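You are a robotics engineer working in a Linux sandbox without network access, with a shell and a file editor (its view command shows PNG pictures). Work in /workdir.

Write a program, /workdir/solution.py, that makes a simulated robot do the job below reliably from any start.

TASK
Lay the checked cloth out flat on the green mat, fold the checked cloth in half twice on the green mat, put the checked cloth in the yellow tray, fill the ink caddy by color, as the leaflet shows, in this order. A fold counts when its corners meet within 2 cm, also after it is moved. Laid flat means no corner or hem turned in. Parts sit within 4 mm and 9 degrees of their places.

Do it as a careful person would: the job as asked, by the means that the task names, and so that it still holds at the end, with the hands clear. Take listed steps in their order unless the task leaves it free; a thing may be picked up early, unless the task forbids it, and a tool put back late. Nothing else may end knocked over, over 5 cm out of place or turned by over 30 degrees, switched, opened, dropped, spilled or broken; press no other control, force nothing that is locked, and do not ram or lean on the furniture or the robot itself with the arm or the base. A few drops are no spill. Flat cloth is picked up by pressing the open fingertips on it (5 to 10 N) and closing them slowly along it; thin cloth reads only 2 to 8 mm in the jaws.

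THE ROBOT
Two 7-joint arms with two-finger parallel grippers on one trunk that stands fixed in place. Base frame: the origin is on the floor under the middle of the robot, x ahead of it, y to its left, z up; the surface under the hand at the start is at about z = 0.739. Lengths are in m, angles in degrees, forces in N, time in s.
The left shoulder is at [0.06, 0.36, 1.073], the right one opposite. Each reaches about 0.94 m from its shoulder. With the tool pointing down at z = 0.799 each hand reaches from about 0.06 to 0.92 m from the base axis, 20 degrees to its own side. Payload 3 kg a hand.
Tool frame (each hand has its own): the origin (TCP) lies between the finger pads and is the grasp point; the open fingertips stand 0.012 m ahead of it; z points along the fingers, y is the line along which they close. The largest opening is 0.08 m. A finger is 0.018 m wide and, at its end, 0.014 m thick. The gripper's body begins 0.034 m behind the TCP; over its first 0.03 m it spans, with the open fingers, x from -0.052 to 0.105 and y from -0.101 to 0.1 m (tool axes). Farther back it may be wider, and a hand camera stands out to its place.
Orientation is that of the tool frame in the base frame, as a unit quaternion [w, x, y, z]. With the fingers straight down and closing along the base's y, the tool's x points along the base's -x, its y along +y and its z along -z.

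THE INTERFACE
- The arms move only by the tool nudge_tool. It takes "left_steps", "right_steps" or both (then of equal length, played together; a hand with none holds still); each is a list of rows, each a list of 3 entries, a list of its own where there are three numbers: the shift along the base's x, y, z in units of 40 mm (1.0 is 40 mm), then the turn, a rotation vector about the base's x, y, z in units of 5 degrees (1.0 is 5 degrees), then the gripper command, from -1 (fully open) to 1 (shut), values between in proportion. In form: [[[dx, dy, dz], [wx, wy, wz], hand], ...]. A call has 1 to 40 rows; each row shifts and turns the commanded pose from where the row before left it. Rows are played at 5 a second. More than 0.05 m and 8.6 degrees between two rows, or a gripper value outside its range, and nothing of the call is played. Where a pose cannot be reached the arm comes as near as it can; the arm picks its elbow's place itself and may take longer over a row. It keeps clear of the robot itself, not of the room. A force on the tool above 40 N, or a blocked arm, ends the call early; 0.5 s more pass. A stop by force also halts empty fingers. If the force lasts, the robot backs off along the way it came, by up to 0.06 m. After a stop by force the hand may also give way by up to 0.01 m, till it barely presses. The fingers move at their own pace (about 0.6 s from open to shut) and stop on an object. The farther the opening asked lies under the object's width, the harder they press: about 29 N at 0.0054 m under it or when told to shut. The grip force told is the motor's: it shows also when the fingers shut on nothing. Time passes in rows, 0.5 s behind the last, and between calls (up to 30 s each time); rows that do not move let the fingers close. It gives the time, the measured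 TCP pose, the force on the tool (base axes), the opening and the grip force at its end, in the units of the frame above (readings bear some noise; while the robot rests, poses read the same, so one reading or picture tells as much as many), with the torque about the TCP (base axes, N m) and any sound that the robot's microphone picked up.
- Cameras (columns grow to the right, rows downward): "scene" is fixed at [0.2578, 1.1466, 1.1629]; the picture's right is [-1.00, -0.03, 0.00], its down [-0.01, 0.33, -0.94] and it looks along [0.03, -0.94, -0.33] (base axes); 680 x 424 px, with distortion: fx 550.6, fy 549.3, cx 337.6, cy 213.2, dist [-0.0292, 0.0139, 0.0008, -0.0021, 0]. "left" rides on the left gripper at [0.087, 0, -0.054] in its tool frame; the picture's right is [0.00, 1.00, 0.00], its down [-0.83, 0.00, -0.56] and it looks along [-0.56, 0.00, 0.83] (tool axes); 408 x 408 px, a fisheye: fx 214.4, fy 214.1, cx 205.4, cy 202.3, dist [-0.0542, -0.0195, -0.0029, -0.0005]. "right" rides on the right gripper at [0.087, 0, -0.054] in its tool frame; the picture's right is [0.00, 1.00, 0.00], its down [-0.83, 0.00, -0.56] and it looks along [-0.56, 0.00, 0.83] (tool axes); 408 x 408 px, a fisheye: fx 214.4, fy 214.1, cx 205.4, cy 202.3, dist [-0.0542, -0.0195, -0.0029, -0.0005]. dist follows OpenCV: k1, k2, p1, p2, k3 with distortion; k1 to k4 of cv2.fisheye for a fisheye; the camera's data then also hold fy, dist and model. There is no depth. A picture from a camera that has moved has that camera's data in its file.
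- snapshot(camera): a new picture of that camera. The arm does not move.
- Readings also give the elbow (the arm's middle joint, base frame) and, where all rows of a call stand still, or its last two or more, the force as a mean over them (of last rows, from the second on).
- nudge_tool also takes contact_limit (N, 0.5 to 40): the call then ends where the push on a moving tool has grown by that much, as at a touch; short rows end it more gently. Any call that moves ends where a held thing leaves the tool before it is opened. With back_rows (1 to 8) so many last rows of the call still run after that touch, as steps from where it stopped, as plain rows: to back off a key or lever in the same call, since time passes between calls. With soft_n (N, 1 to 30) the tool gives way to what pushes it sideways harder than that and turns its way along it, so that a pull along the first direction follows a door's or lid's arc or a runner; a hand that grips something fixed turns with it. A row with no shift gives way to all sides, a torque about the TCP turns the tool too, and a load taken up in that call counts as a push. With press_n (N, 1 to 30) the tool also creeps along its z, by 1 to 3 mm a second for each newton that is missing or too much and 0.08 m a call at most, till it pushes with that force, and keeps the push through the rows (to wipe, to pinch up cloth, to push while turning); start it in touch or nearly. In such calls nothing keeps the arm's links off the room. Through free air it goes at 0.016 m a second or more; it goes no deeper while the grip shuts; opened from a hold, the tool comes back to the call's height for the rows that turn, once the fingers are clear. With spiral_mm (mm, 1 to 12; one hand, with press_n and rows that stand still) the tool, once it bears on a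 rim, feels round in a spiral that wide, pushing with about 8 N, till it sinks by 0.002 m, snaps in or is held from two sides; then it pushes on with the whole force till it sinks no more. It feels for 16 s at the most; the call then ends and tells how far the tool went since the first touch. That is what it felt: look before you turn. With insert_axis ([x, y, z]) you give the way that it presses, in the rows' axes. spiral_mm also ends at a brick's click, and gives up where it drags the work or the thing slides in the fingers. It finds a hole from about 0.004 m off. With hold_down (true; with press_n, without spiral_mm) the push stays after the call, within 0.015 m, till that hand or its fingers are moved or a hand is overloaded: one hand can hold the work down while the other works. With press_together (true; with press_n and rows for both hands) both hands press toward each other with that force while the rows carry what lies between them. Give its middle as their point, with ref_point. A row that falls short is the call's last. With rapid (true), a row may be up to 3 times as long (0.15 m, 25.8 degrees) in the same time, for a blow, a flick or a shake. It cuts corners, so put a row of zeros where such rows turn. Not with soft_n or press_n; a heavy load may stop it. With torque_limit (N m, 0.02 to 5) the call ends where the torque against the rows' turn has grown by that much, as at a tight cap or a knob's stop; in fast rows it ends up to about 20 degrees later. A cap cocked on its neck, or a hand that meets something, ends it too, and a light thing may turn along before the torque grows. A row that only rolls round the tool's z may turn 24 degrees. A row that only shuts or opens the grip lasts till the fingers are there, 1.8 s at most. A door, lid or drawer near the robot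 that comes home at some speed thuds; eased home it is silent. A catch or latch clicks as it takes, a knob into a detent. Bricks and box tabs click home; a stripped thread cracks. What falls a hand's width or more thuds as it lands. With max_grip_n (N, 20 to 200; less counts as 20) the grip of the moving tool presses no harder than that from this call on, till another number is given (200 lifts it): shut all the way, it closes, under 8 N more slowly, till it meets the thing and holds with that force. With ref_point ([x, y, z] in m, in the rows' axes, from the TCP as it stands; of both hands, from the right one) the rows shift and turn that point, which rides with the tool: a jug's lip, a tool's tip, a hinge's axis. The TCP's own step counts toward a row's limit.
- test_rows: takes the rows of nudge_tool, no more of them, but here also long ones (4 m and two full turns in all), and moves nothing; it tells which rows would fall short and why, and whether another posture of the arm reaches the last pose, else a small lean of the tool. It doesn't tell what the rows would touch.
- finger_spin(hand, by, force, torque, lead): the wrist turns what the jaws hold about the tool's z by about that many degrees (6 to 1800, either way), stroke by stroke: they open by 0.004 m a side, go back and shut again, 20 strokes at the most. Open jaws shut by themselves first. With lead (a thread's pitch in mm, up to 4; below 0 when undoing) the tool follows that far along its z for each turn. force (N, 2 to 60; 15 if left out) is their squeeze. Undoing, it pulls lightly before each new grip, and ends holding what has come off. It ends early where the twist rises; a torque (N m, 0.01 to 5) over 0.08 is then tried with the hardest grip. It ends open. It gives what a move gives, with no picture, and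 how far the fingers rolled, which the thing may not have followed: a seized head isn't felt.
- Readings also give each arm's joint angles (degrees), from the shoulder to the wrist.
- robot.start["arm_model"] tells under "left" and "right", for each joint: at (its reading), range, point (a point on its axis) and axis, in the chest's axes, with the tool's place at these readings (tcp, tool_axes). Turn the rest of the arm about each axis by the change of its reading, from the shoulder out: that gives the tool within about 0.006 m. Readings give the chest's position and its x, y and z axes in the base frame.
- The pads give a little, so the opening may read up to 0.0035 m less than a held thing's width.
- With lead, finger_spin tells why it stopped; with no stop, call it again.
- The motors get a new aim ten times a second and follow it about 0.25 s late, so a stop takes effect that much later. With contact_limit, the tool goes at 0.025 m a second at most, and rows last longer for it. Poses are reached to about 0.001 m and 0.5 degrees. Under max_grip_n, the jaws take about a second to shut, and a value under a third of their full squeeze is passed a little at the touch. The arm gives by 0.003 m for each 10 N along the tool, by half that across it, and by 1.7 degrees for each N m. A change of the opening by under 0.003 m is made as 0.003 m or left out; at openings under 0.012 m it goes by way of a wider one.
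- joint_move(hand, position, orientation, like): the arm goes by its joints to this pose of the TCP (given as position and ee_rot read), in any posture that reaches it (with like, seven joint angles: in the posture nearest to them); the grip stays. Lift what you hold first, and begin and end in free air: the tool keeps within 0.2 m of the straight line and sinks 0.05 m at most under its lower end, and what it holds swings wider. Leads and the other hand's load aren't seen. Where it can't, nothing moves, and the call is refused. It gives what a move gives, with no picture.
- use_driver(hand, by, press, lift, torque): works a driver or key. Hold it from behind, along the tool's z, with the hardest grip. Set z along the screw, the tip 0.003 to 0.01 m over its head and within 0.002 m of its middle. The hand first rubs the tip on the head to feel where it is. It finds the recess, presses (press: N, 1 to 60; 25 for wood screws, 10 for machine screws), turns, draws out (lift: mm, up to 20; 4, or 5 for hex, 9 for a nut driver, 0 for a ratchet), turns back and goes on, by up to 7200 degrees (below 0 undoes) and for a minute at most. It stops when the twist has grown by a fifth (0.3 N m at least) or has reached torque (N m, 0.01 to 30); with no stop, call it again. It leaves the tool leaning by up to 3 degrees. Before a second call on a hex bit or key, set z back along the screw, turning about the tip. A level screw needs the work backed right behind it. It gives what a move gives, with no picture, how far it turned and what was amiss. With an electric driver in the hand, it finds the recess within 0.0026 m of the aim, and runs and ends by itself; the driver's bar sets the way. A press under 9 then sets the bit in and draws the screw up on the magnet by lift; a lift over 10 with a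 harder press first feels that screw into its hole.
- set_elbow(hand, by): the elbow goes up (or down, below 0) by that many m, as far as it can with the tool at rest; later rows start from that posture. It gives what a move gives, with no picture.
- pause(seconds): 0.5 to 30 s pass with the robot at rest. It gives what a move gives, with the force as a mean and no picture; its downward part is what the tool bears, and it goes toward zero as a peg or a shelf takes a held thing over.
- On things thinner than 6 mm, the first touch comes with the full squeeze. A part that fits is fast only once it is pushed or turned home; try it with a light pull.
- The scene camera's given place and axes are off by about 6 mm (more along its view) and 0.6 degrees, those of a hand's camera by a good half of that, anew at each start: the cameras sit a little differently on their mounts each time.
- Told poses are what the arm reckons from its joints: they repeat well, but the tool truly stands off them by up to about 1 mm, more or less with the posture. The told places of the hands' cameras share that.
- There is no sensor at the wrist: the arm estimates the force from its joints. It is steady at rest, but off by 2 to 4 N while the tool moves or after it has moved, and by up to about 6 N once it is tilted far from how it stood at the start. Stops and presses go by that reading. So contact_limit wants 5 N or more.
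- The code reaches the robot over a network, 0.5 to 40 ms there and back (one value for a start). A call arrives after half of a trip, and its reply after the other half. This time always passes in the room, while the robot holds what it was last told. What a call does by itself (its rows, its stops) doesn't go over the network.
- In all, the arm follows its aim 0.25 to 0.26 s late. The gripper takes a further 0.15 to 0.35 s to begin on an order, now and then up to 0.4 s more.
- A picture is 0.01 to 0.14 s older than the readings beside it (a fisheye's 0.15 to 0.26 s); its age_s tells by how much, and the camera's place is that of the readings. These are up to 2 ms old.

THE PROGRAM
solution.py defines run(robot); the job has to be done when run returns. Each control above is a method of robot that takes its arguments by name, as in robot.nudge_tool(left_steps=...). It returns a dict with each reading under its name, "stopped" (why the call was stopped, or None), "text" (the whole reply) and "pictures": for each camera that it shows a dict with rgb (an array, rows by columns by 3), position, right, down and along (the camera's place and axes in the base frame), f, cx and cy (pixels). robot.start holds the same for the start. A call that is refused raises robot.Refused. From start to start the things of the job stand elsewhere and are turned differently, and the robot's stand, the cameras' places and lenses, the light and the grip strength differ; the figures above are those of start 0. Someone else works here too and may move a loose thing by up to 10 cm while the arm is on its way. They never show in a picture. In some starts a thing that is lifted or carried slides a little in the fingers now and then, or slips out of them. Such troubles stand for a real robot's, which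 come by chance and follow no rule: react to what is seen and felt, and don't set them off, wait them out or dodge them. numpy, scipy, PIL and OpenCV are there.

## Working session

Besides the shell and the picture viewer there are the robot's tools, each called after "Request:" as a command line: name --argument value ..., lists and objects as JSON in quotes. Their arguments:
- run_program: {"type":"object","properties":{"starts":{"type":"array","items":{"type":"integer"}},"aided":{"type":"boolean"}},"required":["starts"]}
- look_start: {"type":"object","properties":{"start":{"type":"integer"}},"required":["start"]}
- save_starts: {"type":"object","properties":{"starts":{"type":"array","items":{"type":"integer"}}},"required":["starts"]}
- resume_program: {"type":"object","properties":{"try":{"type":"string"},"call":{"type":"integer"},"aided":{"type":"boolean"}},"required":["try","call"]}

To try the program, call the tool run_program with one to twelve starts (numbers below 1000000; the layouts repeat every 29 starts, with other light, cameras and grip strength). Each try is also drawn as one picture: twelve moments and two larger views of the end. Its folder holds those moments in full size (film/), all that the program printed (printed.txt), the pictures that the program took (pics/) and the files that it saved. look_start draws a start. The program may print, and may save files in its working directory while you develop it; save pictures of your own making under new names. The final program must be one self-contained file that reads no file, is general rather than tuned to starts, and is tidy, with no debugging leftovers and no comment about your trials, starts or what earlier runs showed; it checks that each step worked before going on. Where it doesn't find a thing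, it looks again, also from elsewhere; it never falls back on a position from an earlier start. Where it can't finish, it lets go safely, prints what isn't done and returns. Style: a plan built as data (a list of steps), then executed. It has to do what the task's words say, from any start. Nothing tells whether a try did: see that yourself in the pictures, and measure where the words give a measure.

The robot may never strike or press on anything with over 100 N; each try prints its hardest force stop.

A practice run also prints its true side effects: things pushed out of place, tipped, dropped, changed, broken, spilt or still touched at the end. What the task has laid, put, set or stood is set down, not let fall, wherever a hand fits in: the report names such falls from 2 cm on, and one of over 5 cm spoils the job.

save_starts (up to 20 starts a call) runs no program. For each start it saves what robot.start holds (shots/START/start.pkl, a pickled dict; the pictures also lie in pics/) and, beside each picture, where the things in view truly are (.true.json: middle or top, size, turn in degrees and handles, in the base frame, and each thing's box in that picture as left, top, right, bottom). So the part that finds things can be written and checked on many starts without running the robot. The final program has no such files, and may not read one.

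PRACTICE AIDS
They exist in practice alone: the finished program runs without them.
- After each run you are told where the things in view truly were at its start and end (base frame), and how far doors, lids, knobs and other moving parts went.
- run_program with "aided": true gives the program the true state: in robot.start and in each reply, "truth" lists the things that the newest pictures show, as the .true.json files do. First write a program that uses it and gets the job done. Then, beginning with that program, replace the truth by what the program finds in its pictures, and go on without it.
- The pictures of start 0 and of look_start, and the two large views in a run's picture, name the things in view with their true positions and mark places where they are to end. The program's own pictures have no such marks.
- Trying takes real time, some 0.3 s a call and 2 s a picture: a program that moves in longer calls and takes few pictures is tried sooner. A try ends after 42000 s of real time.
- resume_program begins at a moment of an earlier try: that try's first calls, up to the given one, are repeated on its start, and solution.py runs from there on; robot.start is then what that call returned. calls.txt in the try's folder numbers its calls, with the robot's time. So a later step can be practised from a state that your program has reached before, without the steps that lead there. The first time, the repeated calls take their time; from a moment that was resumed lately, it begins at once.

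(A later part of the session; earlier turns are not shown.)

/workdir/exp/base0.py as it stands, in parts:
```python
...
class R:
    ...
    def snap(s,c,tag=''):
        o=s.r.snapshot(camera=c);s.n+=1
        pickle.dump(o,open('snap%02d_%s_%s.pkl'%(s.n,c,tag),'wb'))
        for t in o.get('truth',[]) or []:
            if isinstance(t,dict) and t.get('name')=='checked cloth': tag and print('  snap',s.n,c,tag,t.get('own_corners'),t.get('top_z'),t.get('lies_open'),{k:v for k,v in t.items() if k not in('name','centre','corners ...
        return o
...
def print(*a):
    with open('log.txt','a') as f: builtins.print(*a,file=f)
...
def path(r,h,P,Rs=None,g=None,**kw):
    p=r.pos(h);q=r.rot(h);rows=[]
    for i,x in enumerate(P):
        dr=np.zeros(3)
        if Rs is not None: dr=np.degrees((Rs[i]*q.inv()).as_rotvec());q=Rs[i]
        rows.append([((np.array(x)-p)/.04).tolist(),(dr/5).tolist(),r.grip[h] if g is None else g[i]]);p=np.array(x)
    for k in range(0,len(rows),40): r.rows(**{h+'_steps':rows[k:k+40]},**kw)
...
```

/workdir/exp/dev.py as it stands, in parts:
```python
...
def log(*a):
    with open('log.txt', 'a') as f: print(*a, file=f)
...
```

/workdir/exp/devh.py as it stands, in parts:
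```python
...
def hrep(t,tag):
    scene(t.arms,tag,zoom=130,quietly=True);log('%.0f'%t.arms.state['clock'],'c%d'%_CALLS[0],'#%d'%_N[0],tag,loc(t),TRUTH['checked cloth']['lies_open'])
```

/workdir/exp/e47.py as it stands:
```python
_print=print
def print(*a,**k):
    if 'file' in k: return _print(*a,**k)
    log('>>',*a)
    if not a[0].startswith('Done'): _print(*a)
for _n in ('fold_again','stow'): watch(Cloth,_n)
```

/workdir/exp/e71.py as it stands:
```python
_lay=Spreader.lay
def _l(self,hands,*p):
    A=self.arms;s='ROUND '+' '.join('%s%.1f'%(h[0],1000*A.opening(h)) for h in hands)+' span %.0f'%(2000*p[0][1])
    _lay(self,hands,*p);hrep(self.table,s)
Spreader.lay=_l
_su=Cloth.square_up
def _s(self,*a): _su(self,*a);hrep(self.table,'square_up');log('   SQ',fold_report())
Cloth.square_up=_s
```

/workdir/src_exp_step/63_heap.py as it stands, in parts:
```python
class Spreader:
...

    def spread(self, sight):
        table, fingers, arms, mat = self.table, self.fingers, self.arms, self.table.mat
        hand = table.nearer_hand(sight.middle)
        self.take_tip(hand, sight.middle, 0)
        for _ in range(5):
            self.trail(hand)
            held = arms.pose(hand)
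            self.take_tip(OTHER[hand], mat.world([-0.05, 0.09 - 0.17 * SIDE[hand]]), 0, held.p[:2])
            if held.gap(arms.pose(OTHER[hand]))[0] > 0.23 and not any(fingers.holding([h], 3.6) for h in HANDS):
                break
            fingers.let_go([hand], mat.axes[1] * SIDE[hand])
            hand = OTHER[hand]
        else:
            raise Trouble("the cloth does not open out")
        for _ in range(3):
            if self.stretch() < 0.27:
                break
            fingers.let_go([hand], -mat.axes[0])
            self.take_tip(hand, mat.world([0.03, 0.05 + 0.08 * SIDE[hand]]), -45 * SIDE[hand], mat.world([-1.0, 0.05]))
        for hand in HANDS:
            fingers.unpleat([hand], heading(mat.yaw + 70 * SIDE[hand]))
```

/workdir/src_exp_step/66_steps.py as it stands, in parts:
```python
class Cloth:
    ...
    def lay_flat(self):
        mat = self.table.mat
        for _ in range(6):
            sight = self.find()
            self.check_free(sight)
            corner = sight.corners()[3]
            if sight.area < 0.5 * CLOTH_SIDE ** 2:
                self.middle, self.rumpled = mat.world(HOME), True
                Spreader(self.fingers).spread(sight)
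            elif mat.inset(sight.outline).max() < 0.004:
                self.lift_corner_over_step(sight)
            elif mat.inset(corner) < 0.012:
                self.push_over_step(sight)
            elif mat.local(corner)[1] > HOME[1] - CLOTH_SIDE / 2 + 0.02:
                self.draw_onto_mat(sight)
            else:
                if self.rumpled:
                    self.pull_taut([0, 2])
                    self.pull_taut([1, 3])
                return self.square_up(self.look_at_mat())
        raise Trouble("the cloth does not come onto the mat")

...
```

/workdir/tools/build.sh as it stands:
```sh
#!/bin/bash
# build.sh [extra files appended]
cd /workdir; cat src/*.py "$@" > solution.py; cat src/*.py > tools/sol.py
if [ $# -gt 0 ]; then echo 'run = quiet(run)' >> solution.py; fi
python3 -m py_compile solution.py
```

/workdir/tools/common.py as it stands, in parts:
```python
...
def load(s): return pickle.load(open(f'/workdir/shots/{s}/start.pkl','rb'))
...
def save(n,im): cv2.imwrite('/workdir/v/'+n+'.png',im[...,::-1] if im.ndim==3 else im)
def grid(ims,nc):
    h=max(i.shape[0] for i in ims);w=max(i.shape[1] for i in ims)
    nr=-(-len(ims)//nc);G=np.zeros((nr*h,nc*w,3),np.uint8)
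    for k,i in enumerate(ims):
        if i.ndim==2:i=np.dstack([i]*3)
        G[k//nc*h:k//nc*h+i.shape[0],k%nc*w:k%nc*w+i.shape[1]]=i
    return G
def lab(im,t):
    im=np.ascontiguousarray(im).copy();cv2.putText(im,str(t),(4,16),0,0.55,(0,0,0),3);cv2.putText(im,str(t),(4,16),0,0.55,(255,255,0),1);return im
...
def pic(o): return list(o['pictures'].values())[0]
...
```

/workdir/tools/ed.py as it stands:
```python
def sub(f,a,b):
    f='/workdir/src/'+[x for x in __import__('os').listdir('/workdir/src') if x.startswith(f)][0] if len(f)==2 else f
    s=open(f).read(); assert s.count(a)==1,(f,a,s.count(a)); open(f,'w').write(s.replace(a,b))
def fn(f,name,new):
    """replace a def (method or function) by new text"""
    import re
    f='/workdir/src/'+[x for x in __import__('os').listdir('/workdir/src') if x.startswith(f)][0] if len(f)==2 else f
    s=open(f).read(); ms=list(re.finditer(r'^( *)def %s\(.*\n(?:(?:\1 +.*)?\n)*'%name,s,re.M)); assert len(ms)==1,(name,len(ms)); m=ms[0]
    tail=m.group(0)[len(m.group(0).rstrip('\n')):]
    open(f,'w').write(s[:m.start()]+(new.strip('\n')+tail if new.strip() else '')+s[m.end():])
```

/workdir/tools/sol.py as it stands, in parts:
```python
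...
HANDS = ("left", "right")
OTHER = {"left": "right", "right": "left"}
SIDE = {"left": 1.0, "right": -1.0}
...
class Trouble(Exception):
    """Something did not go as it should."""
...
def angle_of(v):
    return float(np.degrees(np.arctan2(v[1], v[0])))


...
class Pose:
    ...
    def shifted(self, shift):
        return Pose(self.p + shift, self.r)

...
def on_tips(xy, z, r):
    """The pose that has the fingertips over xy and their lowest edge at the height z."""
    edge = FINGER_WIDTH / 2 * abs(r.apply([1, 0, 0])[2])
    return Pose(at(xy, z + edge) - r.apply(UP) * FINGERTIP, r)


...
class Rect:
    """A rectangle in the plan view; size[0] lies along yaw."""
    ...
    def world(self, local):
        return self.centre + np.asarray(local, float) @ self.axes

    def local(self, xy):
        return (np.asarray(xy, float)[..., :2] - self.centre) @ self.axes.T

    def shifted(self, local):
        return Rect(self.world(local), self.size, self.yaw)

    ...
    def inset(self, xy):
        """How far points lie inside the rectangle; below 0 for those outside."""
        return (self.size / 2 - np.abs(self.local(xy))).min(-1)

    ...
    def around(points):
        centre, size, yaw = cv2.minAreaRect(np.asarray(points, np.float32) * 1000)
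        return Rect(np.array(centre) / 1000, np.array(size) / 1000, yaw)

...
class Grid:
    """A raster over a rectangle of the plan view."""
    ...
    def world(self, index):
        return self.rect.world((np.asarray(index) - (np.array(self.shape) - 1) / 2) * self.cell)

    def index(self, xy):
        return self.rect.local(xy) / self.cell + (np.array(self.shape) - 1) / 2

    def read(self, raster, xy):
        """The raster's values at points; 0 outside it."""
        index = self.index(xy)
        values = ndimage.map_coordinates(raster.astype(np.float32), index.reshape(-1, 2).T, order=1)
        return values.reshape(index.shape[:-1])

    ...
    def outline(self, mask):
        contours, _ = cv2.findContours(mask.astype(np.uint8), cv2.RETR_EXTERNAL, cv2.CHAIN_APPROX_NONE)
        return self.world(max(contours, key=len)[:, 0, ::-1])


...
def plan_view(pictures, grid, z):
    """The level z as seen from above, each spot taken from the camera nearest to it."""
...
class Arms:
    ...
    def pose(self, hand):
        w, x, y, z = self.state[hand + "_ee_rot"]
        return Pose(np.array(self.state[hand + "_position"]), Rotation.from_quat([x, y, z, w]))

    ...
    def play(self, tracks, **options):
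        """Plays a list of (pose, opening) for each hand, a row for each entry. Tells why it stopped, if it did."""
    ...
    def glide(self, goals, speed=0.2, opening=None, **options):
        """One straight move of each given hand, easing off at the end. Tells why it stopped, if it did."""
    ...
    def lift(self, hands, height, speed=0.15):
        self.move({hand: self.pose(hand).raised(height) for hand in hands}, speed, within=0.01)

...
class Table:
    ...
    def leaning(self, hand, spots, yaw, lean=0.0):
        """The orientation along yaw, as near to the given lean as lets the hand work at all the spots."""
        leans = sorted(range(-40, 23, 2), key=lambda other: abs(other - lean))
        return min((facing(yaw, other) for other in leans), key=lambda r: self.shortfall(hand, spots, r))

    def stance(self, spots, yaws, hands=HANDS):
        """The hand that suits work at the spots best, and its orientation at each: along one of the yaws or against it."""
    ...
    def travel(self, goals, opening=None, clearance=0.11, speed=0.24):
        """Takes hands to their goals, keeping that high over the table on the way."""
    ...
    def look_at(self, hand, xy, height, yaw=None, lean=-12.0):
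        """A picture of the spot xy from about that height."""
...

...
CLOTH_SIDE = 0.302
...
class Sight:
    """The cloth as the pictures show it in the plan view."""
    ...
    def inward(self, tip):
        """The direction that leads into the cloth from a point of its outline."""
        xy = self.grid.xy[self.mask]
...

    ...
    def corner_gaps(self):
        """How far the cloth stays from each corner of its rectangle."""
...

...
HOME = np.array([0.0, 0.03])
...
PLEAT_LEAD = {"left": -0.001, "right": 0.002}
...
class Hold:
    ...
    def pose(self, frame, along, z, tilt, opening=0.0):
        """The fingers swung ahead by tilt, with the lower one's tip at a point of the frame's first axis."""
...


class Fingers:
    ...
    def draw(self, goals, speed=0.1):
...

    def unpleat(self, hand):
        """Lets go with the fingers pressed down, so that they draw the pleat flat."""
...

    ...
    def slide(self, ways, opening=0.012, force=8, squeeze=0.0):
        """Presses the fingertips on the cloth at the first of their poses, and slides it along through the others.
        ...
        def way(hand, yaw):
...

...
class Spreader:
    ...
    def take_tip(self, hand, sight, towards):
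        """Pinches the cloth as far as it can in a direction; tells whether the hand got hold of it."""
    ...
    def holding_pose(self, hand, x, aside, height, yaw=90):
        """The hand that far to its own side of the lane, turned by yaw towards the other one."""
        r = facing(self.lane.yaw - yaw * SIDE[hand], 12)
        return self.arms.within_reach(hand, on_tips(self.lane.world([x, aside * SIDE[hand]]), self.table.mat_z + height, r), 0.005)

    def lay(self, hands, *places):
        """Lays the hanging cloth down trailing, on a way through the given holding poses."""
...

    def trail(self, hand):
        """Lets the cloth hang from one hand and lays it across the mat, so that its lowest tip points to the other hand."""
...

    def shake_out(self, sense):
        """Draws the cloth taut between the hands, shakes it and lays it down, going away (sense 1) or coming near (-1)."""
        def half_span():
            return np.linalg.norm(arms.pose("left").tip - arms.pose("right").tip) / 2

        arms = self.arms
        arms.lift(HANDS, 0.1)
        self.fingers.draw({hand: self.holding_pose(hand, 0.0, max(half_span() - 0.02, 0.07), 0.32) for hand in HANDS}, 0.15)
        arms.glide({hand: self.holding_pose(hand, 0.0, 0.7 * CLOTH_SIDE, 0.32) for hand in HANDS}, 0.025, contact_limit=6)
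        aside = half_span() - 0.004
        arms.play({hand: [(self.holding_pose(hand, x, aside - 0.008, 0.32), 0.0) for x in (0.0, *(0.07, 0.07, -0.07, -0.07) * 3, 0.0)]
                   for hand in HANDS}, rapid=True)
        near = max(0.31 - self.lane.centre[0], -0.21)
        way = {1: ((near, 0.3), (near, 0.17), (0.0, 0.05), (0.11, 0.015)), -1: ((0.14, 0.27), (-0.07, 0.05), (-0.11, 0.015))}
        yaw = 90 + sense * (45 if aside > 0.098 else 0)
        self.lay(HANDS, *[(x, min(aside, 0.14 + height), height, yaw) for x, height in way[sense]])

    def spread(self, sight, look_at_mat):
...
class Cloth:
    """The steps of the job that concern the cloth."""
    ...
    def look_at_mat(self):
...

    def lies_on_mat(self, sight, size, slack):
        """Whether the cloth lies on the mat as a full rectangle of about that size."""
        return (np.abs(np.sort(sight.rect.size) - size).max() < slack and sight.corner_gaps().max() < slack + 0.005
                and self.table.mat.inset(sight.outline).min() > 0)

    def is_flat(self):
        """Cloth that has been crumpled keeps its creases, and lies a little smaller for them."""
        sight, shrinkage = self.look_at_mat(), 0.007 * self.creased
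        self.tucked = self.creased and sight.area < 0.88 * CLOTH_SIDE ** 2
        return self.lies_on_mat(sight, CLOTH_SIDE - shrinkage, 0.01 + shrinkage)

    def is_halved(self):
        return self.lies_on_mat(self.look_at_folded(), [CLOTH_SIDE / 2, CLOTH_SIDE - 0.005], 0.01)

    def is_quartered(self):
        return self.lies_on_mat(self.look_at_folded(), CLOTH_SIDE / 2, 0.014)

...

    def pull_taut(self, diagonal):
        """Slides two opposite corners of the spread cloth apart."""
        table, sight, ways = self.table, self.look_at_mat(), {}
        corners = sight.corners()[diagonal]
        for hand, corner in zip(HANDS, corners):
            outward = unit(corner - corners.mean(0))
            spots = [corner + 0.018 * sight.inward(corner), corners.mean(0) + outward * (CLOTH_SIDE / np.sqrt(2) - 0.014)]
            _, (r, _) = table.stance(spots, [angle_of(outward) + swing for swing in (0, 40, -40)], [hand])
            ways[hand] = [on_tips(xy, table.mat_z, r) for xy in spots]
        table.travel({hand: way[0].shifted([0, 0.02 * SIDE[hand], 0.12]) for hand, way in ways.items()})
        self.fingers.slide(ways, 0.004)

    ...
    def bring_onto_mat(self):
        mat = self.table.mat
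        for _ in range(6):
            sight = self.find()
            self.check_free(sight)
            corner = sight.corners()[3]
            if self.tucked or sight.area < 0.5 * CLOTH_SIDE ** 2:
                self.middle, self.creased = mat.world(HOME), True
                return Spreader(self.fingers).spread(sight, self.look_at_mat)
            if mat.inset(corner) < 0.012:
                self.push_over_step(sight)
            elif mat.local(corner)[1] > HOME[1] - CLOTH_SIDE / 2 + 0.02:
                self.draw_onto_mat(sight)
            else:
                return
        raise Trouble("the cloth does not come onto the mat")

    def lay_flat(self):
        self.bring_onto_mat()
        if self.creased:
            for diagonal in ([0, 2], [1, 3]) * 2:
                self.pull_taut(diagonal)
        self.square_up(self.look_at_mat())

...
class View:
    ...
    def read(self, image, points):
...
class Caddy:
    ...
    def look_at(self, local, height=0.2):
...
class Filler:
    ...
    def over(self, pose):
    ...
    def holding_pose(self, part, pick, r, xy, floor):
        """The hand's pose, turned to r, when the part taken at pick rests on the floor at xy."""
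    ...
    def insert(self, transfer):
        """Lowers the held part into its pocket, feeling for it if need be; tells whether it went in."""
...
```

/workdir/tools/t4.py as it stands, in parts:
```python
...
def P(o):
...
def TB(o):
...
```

View /workdir/v/a.png

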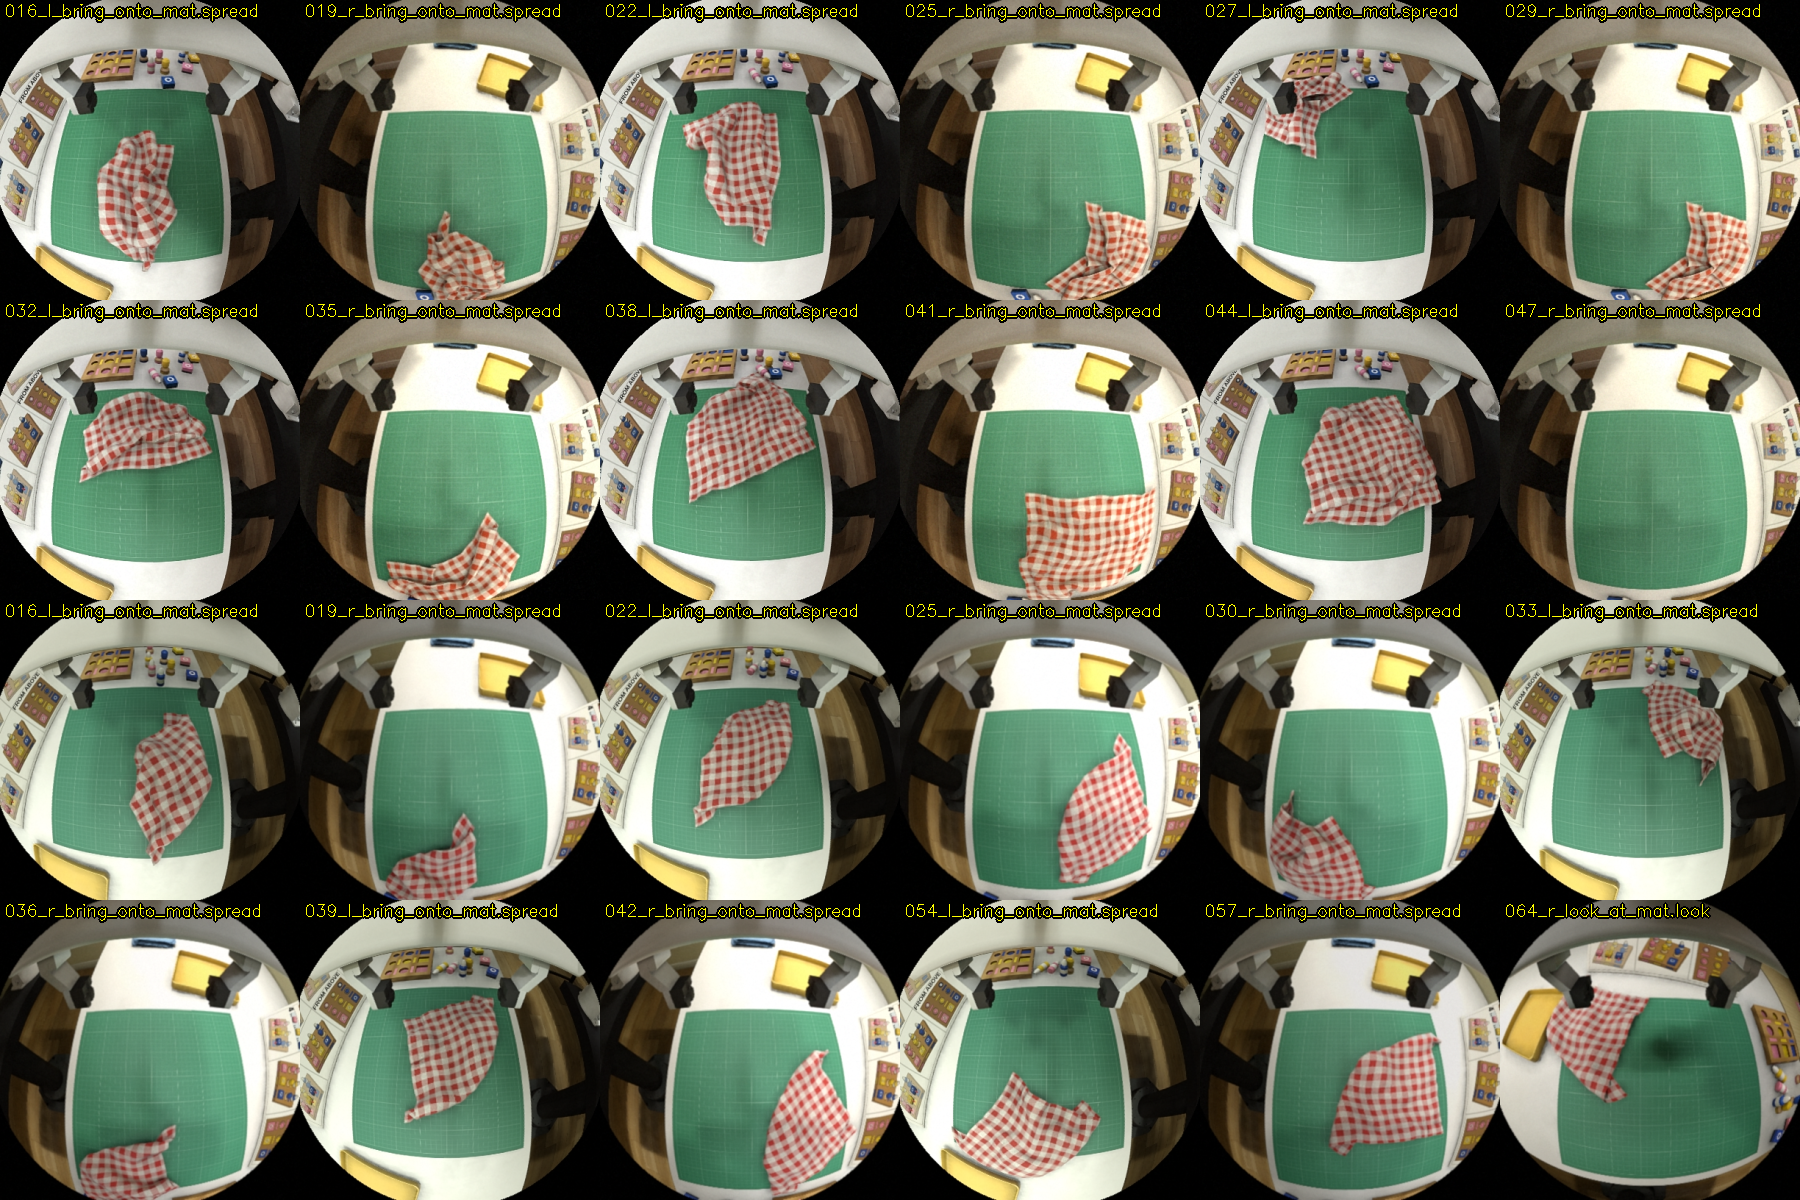

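```bash
cd /workdir && tools/build.sh && sed -n 1,60p tools/common.py | grep -nE "^def |^import|^from" ; grep -l "Sight(" tools/*.py | head; ls runs/*/snap*look_at_folded* | cut -d/ -f2 | uniq | cut -c1-3 | uniq -c | awk '{printf "%s:%s ",$2,$1}'; f=$(grep -l "Sight(" tools/*.py | tail -1); head -20 $f
```

```text
1:import pickle,json,numpy as np,cv2
2:def load(s): return pickle.load(open(f'/workdir/shots/{s}/start.pkl','rb'))
3:def truth(s):
9:def save(n,im): cv2.imwrite('/workdir/v/'+n+'.png',im[...,::-1] if im.ndim==3 else im)
10:def grid(ims,nc):
17:def lab(im,t):
19:import glob,os
20:def snaps(run):
22:def pic(o): return list(o['pictures'].values())[0]
23:def project(p,P):
33:def plane(p,c,ex,ey,w,h,res):
38:def top(p,c,w,h,res): return plane(p,c,[0,-1,0],[-1,0,0],w,h,res)
tools/hem.py
tools/hem2.py
tools/pv.py
tools/q4.py
tools/sg.py
tools/sol.py
tools/t10.py
tools/t9.py
103:1 104:11 105:1 108:1 113:7 117:10 118:1 119:12 126:8 132:12 133:1 134:12 147:1 150:1 151:4 152:10 import sys
from t4 import *
ims=[]
for run,k in [a.split(',') for a in sys.argv[1:]]:
    f=glob.glob(f'/workdir/runs/{run}/snap{int(k):03d}*')[0];o=pickle.load(open(f,'rb'))
    p=P(o);t=TB(o);s=Sight(t,[p])
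    g=Grid(Rect(s.rect.centre,s.rect.size+0.06,t.mat.yaw),0.0006)
    rgb,seen=plan_view([p],g,t.mat_z+0.002);rgb=np.clip(rgb,0,255).astype(np.uint8).copy()
    for q in g.index(s.outline).round().astype(int): rgb[np.clip(q[0],0,g.shape[0]-1),np.clip(q[1],0,g.shape[1]-1)]=(0,0,255)
    T={x['name']:x for x in o['truth']}
    for q in g.index(np.array(T['checked cloth']['own_corners'])): cv2.circle(rgb,(int(q[1]),int(q[0])),3,(0,255,255),-1)
    cv2.polylines(rgb,[g.index(s.rect.corners())[:,::-1].round().astype(np.int32)],True,(255,255,0),1)
    print(t.mat.local(p.eye),p.eye[2]-t.z,t.mat,T['green mat'])
    ims.append(rgb[::-1,::-1])
save('a',grid(ims,2))
```

```bash
cd /workdir/tools && grep -A6 -E "^def (P|TB)|^class TB" t4.py | head -24; cat > hv.py <<'EOF'
import sys,glob,pickle,re
from multiprocessing import Pool
from t4 import *
def one(d):
    fs=sorted(glob.glob(d+'/snap*look_at_folded*'))
    if len(fs)<2: return
    n=[int(re.search(r'snap(\d+)',f)[1]) for f in fs]
    if n[1]!=n[0]+1: return
    os_=[pickle.load(open(f,'rb')) for f in fs[:2]]
    T={x['name']:x for x in os_[0].get('truth') or []}
    if 'checked cloth' not in T: return
    try:
        t=TB(os_[0]);s=Sight(t,[P(o) for o in os_],0.005)
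    except Exception as e: return
    c=np.array(T['checked cloth']['own_corners'])
    e=min((max(np.linalg.norm(c[i]-c[j]) for i,j in p) for p in (((0,1),(3,2)),((0,3),(1,2)))))
    L=s.rect.local(s.outline)
    return d.split('/')[-1],e*1000,np.sort(s.rect.size)*1000,np.sort(Rect.around(s.outline).size)*1000,s.corner_gaps().max()*1000,s.area/CLOTH_SIDE**2
if __name__=='__main__':
    R=[r for r in Pool(6).map(one,sorted(glob.glob('/workdir/runs/1*'))) if r]
    R.sort(key=lambda r:r[1])
    G=[r for r in R if r[1]<14.5];A=np.array([[*r[2],*r[3],r[4],r[5]*1000] for r in G]);print(len(G),'min',A.min(0).round(),'mean',A.mean(0).round(),'max',A.max(0).round())
    for r in R[len(G):]: print(r[0],'%.0f'%r[1],r[2].round(),r[3].round(),'%.0f %.3f'%r[4:])
EOF
python3 hv.py
```

```text
def P(o):
    p=Picture(pic(o),Pose(o['tool'][0],Rotation.from_quat(o['tool'][1])),o['opening'],o['mount']);return p
def TB(o):
    t=Table(None);c,s,y,t.mat_z=o['table'];t.mat=Rect(c,s,y);return t
if __name__=='__main__':
  ims=[]
  for n,o in [x for x in snaps('023') if x[0][:3]=='011']+[x for x in snaps('036') if x[0][:3]=='012']:
    p=P(o);t=TB(o)
    g=Grid(Rect(t.mat.world([0.03,0.36]),np.array([0.56,0.62]),t.mat.yaw),0.003)
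85 min [146. 288. 153. 299.   3. 479.] mean [150. 296. 158. 306.   5. 497.] max [154. 301. 164. 313.   6. 517.]
118_start4 17 [149. 285.] [155. 296.] 9 0.470
132_start271 17 [150. 301.] [156. 311.] 7 0.503
133_start271 17 [150. 302.] [157. 311.] 6 0.504
108_start4 24 [150. 289.] [156. 304.] 10 0.479
150_start33 26 [149. 295.] [155. 309.] 12 0.491
147_start15 29 [148. 292.] [158. 302.] 6 0.482
103_start4 38 [147. 294.] [153. 313.] 16 0.481
126_start256 41 [146. 293.] [152. 301.] 10 0.469
```

```bash
cd /workdir/tools && cat > hv2.py <<'EOF'
import sys,glob,pickle,re
from t4 import *
ims=[]
for run in sys.argv[1:]:
    d='/workdir/runs/'+run
    fs=sorted(glob.glob(d+'/snap*'));k=[i for i,f in enumerate(fs) if 'fold_once' in f][0]
    o=pickle.load(open(fs[k],'rb'));t=TB(o)
    C=lambda o:t.mat.local(np.array({x['name']:x for x in o['truth']}['checked cloth']['own_corners']))
    c=C(o);m=c.mean(0);order=[int(np.argmax((c-m)@v)) for v in ([-1,1],[-1,-1],[1,-1],[1,1])]
    c1=C(pickle.load(open([f for f in fs[k:] if 'pinch' in f][0],'rb')))
    c2=C(pickle.load(open([f for f in fs[k:] if 's_pat' in f][0],'rb')))[order]
    mv=((c1-c)[order]*1000).round().astype(int)
    L=open(d+'/log.txt').read();op=re.findall(r'pinch ([\d.]+ [\d.]+) sides',L)[-1:]
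    print(run,order,'pinch move NL,NR,FR,FL x',mv[:,0],'y',mv[:,1],'err L',((c2[3]-c2[0])*1000).round(),'R',((c2[2]-c2[1])*1000).round(),op)
    for f in fs[k:k+2]: ims.append(cv2.resize(pic(pickle.load(open(f,'rb')))['rgb'][::-1,::-1][90:290,50:360],(372,240)))
save('a',grid(ims[:12],4))
EOF
python3 hv2.py 118_start4 108_start4 150_start33 147_start15 103_start4 126_start256 152_start306 152_start307 152_start308 152_start309 152_start311
```

```text
118_start4 [3, 0, 1, 2] pinch move NL,NR,FR,FL x [ 19  23 -15 -16] y [ 4 -7  2  1] err L [5. 1.] R [13.  7.] ['1.9 1.9']
108_start4 [3, 0, 1, 2] pinch move NL,NR,FR,FL x [ 18  19  -8 -35] y [ 0  0 11  9] err L [-21.  11.] R [12. 14.] ['2.2 1.9']
150_start33 [3, 0, 1, 2] pinch move NL,NR,FR,FL x [ 23  23 -14 -35] y [-1  1 10  7] err L [-18.  18.] R [ 7. 13.] ['2.2 2.2']
147_start15 [0, 1, 2, 3] pinch move NL,NR,FR,FL x [ 21  25 -35  -9] y [-3 -3 -7 -2] err L [  0. -23.] R [-11.  -3.] ['2.1 2.1']
103_start4 [3, 0, 1, 2] pinch move NL,NR,FR,FL x [ 21  16 -12 -32] y [3 2 8 6] err L [-22.  30.] R [11. 29.] ['2.2 1.9']
126_start256 [0, 1, 2, 3] pinch move NL,NR,FR,FL x [ 23  18 -34 -15] y [ 3  0 -4 -5] err L [-6. -7.] R [ 25. -32.] ['5.3 4.2']
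152_start306 [0, 1, 2, 3] pinch move NL,NR,FR,FL x [ 22  23 -16 -19] y [-1 -2  1  0] err L [-7. -5.] R [4. 3.] ['2.0 2.0']
152_start307 [0, 1, 2, 3] pinch move NL,NR,FR,FL x [ 18  21 -15 -17] y [ 0 -1  0  1] err L [-11.  -2.] R [-1.  1.] ['2.0 2.0']
152_start308 [0, 1, 2, 3] pinch move NL,NR,FR,FL x [ 19  21 -15 -19] y [ 0 -1  2  2] err L [-11.  -3.] R [-1. -1.] ['2.0 2.2']
152_start309 [0, 1, 2, 3] pinch move NL,NR,FR,FL x [ 19  23 -14 -17] y [-1 -2  0  1] err L [-12.  -2.] R [-3. -1.] ['2.0 2.0']
152_start311 [0, 1, 2, 3] pinch move NL,NR,FR,FL x [ 17  23 -14 -21] y [-3 -3  2  1] err L [-7. -2.] R [1. 2.] ['2.2 2.2']
```

```bash
cd /workdir/tools && cat > hq.py <<'EOF'
import sys
from t4 import *
ims=[]
for run,*ks in [a.split(',') for a in sys.argv[2:]]:
  for k in ks:
    f=glob.glob(f'/workdir/runs/{run}/snap{int(k):03d}*')[0];o=pickle.load(open(f,'rb'))
    p=P(o);t=TB(o);s=Sight(t,[p],0.006);w=max(s.rect.size.max()*1.25,0.28)
    g=Grid(Rect(s.rect.centre,np.array([w,w]),t.mat.yaw),w/380)
    rgb,seen=plan_view([p],g,t.mat_z+0.004);rgb=np.clip(rgb,0,255).astype(np.uint8)[::-1,::-1].copy()
    T={x['name']:x for x in o['truth']};C=np.array(T['checked cloth']['own_corners'])
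    for i,q in enumerate(np.array(g.shape)-1-g.index(C)):
        cv2.circle(rgb,(int(q[1]),int(q[0])),3,(0,0,255),-1);cv2.putText(rgb,'%d'%i,(int(q[1])+4,int(q[0])),0,0.6,(0,0,255),2)
    ims.append(lab(cv2.resize(rgb,(380,380)),run[9:]+' #'+k))
save('a',grid(ims,int(sys.argv[1])))
EOF
python3 hq.py 3 158_start4,12 158_start15,12 158_start20,12
```

```text
(no output)
```

View /workdir/v/a.png

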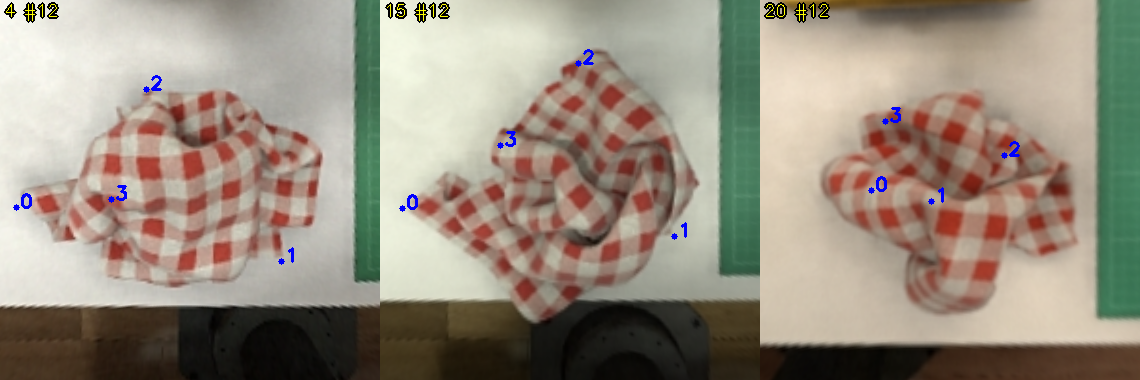

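```bash
cd /workdir && python3 - <<'EOF'
import sys; sys.path.insert(0,'tools')
from ed import *
fn('63','shake_out','''    def shake_out(self):
        """Draws the cloth taut between the hands, shakes it and lays it down over the table's edge."""
        def half_span():
            return np.linalg.norm(arms.pose("left").tip - arms.pose("right").tip) / 2

        arms = self.arms
        arms.lift(HANDS, 0.1)
        self.fingers.draw({hand: self.holding_pose(hand, 0.0, max(half_span() - 0.02, 0.07), 0.32) for hand in HANDS}, 0.15)
        arms.glide({hand: self.holding_pose(hand, 0.0, 0.7 * CLOTH_SIDE, 0.32) for hand in HANDS}, 0.025, contact_limit=6)
        aside = half_span() - 0.004
        arms.play({hand: [(self.holding_pose(hand, x, aside - 0.008, 0.32), 0.0) for x in (0.0, *(0.07, 0.07, -0.07, -0.07) * 3, 0.0)]
                   for hand in HANDS}, rapid=True)
        near = max(0.31 - self.lane.centre[0], -0.21)
        self.lay(HANDS, *[(x, min(aside, 0.14 + height), height, 135 if aside > 0.098 else 90)
                          for x, height in ((near, 0.3), (near, 0.17), (0.0, 0.05), (0.13, 0.015))])
''')
fn('63','spread','''    def spread(self, sight):
        """Ends with the cloth lying mostly open on the mat. Each time that it is laid down, its other face comes up."""
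        table, fingers, lane = self.table, self.fingers, self.lane
        holders = [hand for hand in HANDS if self.take_tip(hand, sight, [-0.7, SIDE[hand]])]
        for _ in range(8):
            if not holders:
                raise Trouble("the fingers got no hold of the cloth")
            hand, free = holders[-1], OTHER[holders[-1]]
            if free in holders:
                self.shake_out()
                fingers.unpleat(free)
                towards = [-1, 0]
            else:
                self.trail(hand)
                towards = [0, SIDE[free]]
            picture = table.look_at(free, lane.world([0.0, 0.17 * SIDE[free]]), 0.27, lane.yaw - 90 * SIDE[free])
            sight = Sight(table, [picture], 0.008)
            if sight.area > 0.6 * CLOTH_SIDE ** 2:
                return fingers.unpleat(hand)
            holders = [hand, free] if self.take_tip(free, sight, towards) else [hand]
        raise Trouble("the cloth does not open out")
''')
sub('63',"self.table.mat_z + height, r), 0.005)","self.table.mat_z + height, r))")
sub('66',"spread(sight, self.look_at_mat)","spread(sight)")
fn('66','pull_taut','''    def pull_taut(self, sense):
        """Slides two opposite corners of the spread cloth out to their places, which unrolls one that is turned over."""
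        table, mat, sight, ways = self.table, self.table.mat, self.look_at_mat(), {}
        for hand in HANDS:
            outward = SIDE[hand] * np.array([sense, 1])
            gap, nearest = cKDTree(sight.outline).query(sight.rect.world(outward * sight.rect.size / 2))
            tip = sight.outline[nearest]
            spots = [tip + np.clip(gap, 0.018, 0.07) * sight.inward(tip), mat.world(HOME + outward * (CLOTH_SIDE / 2 - 0.01))]
            _, (r, _) = table.stance(spots, [mat.yaw + angle_of(outward) + swing for swing in (0, 40, -40)], [hand])
            ways[hand] = [on_tips(xy, table.mat_z, table.leaning(hand, spots, Pose(tip, r).yaw)) for xy in spots]
        table.travel({hand: way[0].shifted([0, 0.02 * SIDE[hand], 0.12]) for hand, way in ways.items()})
        self.fingers.slide(ways, 0.004)
''')
sub('66','''            for diagonal in ([0, 2], [1, 3]) * 2:
                self.pull_taut(diagonal)''','''            for sense in (1, -1) * 2:
                self.pull_taut(sense)''')
fn('66','lies_on_mat','''    def lies_on_mat(self, sight, size, slack, corner_gap):
        """Whether the cloth lies on the mat as a full rectangle of about that size."""
        return (np.abs(np.sort(sight.rect.size) - size).max() < slack and sight.corner_gaps().max() < corner_gap
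                and self.table.mat.inset(sight.outline).min() > 0)
''')
sub('66',"CLOTH_SIDE - shrinkage, 0.01 + shrinkage)","CLOTH_SIDE - shrinkage, 0.01 + shrinkage, 0.015)")
sub('66',"CLOTH_SIDE - 0.005], 0.01)","CLOTH_SIDE - 0.007], 0.011, 0.0095)")
sub('66',"CLOTH_SIDE / 2, 0.014)","CLOTH_SIDE / 2, 0.014, 0.019)")
EOF
cat > exp/e83.py <<'EOF'
_mp2=make_plan
def make_plan(r):
    p=_mp2(r);p=p[:5]+p[-1:]
    for s in p: s.attempts=1
    p[1].attempts=3
    return p
PLEAT_WIDTH=0.039;PLEAT_LEAD={'left':0.0005,'right':0.0005}
_pt=Cloth.pull_taut
def _p(self,*a): _pt(self,*a);hrep(self.table,'ROUND pt')
Cloth.pull_taut=_p
_ex=execute
def execute(plan,troubles):
    if len(plan)>2:
        act=plan[2].act
        def once(): plan[1].attempts=0;act()
        plan[2].act=once
    _ex(plan,troubles);return []
_print2=print
def print(*a,**k):
    if 'file' in k: return _print(*a,**k)
    log('>>',*a)
EOF
tools/build.sh exp/dev.py exp/devh.py exp/devc.py exp/e47.py exp/e71.py exp/e83.py; grep -B1 -A3 "127.5" runs/150_start20/moves.txt | cut -c1-420 | head -3
```

```text
124.9 249 trail.lift.move.glide {} ('left', 9, array([ 0.4271, -0.4073,  0.9743]), array([ 0.4279, -0.4068,  0.9747]), '0.5', 0.0026, 25.2, [2.1, -0.9, -2.7], [30.5, 69.2, 63.7, 61.9, -66.0, 51.4, -165.3]) []
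127.5 257 lay.draw.move.glide {} ('left', 25, array([ 0.3455, -0.3557,  1.181 ]), array([ 0.3997, -0.3901,  1.042 ]), '114.1', 0.0026, 25.4, [0.7, -2.5, -1.6], [56.1, 67.8, 50.4, 26.7, -58.8, 86.3, -121.9]) ['left hand out of reach, approached as far as the arm can: row 9 (row 9: the arm is stretched; short by 0.009 m and 7.0 degrees)']
128.2 259 lay.draw.move.glide {} ('left', 18, array([ 0.3455, -0.3557,  1.181 ]), array([ 0.3993, -0.389 ,  1.0428]), '113.4', 0.0026, 25.4, [0.0, -1.4, -1.4], [56.0, 67.6, 50.5, 26.7, -58.5, 86.6, -121.2]) ['left hand out of reach, approached as far as the arm can: row 1 (row 1: the arm is stretched; short by 0.004 m and 3.0 degrees)']
```

```bash
cd /workdir && ls && wc -l src/*.py && cat src/63_heap.py
```

```text
__pycache__
exp
pics
runs
shots
solution.py
src
src_bak_0400
src_bak_0904
src_bak_1050
src_bak_1200
src_bak_1240
src_bak_1340
src_bak_1430
src_bak_1710
src_bak_2250
src_exp_step
start0
tools
v
    34 src/00_head.py
   173 src/10_geometry.py
    76 src/20_camera.py
   140 src/30_arms.py
   260 src/40_table.py
   120 src/50_sight.py
   179 src/60_cloth.py
    98 src/63_heap.py
   273 src/66_steps.py
   328 src/70_parts.py
   486 src/80_caddy.py
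    58 src/90_plan.py
  2225 total


class Spreader:
    """Passes a crumpled cloth from hand to hand by its lowest tip, until it hangs by two neighbouring corners."""
    BITES = ((0.032, 0.05), (0.045, 0.07))

    def __init__(self, fingers):
        self.fingers, self.table, self.arms = fingers, fingers.table, fingers.arms
        self.lane = self.table.mat.shifted([-0.03, 0.04])

    def is_clear(self, hand, pose):
        """Whether the gripper keeps off the leaflet, the things to the right of the mat and a hand that holds the cloth."""
        table, other = self.table, self.arms.pose(OTHER[hand])
        (x, y), z = table.mat.local(pose.body).T, pose.body[:, 2] - table.z
        across = unit(pose.p - other.p)
        beside = (pose.body @ across).min() > (other.body @ across).max() + 0.03 and SIDE[hand] * across[1] > 0.4
        return ((x - z / LEAFLET_SLOPE).max() < MAT_SIZE[0] / 2 and not np.any((y < -0.21) & (z < 0.07))
                and (beside or self.arms.asked_opening[OTHER[hand]]))

    def grips(self, hand, sight, towards, depth):
        """The poses in which the hand can pinch the cloth that deep inside its outline, the farthest in a direction first."""
        table = self.table
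        for tip in sight.outline[np.argsort(-self.lane.local(sight.outline) @ towards)[::5]]:
            inward = sight.inward(tip)
            spot = tip + depth * inward
            for swing in (0, 20, -20, 40, -40, 60, -60, 180):
                r = table.leaning(hand, [spot], angle_of(inward) + swing)
                pose = on_tips(spot, table.mat_z, r)
                if table.mat.local(tip)[0] > table.edge and not table.shortfall(hand, [spot], r) and self.is_clear(hand, pose):
                    yield pose

    def take_tip(self, hand, sight, towards):
        """Pinches the cloth as far as it can in a direction; tells whether the hand got hold of it."""
        for depth, width in self.BITES:
            pose = next(self.grips(hand, sight, towards, depth), None)
            if pose:
                self.table.make_room(hand, pose.p)
                self.fingers.hover({hand: pose}, width, 0.13)
                self.fingers.pinch({hand: pose}, width)
                if self.fingers.holding([hand]):
                    return True
                self.arms.move({hand: pose.raised(0.1)}, opening=width)
        return False

    def holding_pose(self, hand, x, aside, height, yaw=90):
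        """The hand that far to its own side of the lane, turned by yaw towards the other one."""
        r = facing(self.lane.yaw - yaw * SIDE[hand], 12)
        return self.arms.within_reach(hand, on_tips(self.lane.world([x, aside * SIDE[hand]]), self.table.mat_z + height, r))

    def lay(self, hands, *places):
        """Lays the hanging cloth down trailing, on a way through the given holding poses."""
        way = np.vstack([np.linspace(last, place, 14)[1:] for last, place in zip(places, places[1:])])
        self.fingers.draw({hand: self.holding_pose(hand, *places[0]) for hand in hands}, 0.15)
        self.fingers.carry({hand: [self.holding_pose(hand, *place) for place in way] for hand in hands})

    def trail(self, hand):
        """Lets the cloth hang from one hand and lays it across the mat, so that its lowest tip points to the other hand."""
        self.arms.lift([hand], 0.2)
        self.table.make_room(hand, self.lane.world([0.0, -0.21 * SIDE[hand]]))
        self.lay([hand], (0.0, -0.21, 0.42), (0.0, 0.1, 0.08), (0.0, 0.14, 0.03))

    def shake_out(self):
        """Draws the cloth taut between the hands, shakes it and lays it down over the table's edge."""
        def half_span():
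            return np.linalg.norm(arms.pose("left").tip - arms.pose("right").tip) / 2

        arms = self.arms
        arms.lift(HANDS, 0.1)
        self.fingers.draw({hand: self.holding_pose(hand, 0.0, max(half_span() - 0.02, 0.07), 0.32) for hand in HANDS}, 0.15)
        arms.glide({hand: self.holding_pose(hand, 0.0, 0.7 * CLOTH_SIDE, 0.32) for hand in HANDS}, 0.025, contact_limit=6)
        aside = half_span() - 0.004
        arms.play({hand: [(self.holding_pose(hand, x, aside - 0.008, 0.32), 0.0) for x in (0.0, *(0.07, 0.07, -0.07, -0.07) * 3, 0.0)]
                   for hand in HANDS}, rapid=True)
        near = max(0.31 - self.lane.centre[0], -0.21)
        self.lay(HANDS, *[(x, min(aside, 0.14 + height), height, 135 if aside > 0.098 else 90)
                          for x, height in ((near, 0.3), (near, 0.17), (0.0, 0.05), (0.13, 0.015))])

    def spread(self, sight):
        """Ends with the cloth lying mostly open on the mat. Each time that it is laid down, its other face comes up."""
        table, fingers, lane = self.table, self.fingers, self.lane
        holders = [hand for hand in HANDS if self.take_tip(hand, sight, [-0.7, SIDE[hand]])]
        for _ in range(8):
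            if not holders:
                raise Trouble("the fingers got no hold of the cloth")
            hand, free = holders[-1], OTHER[holders[-1]]
            if free in holders:
                self.shake_out()
                fingers.unpleat(free)
                towards = [-1, 0]
            else:
                self.trail(hand)
                towards = [0, SIDE[free]]
            picture = table.look_at(free, lane.world([0.0, 0.17 * SIDE[free]]), 0.27, lane.yaw - 90 * SIDE[free])
            sight = Sight(table, [picture], 0.008)
            if sight.area > 0.6 * CLOTH_SIDE ** 2:
                return fingers.unpleat(hand)
            holders = [hand, free] if self.take_tip(free, sight, towards) else [hand]
        raise Trouble("the cloth does not open out")
```

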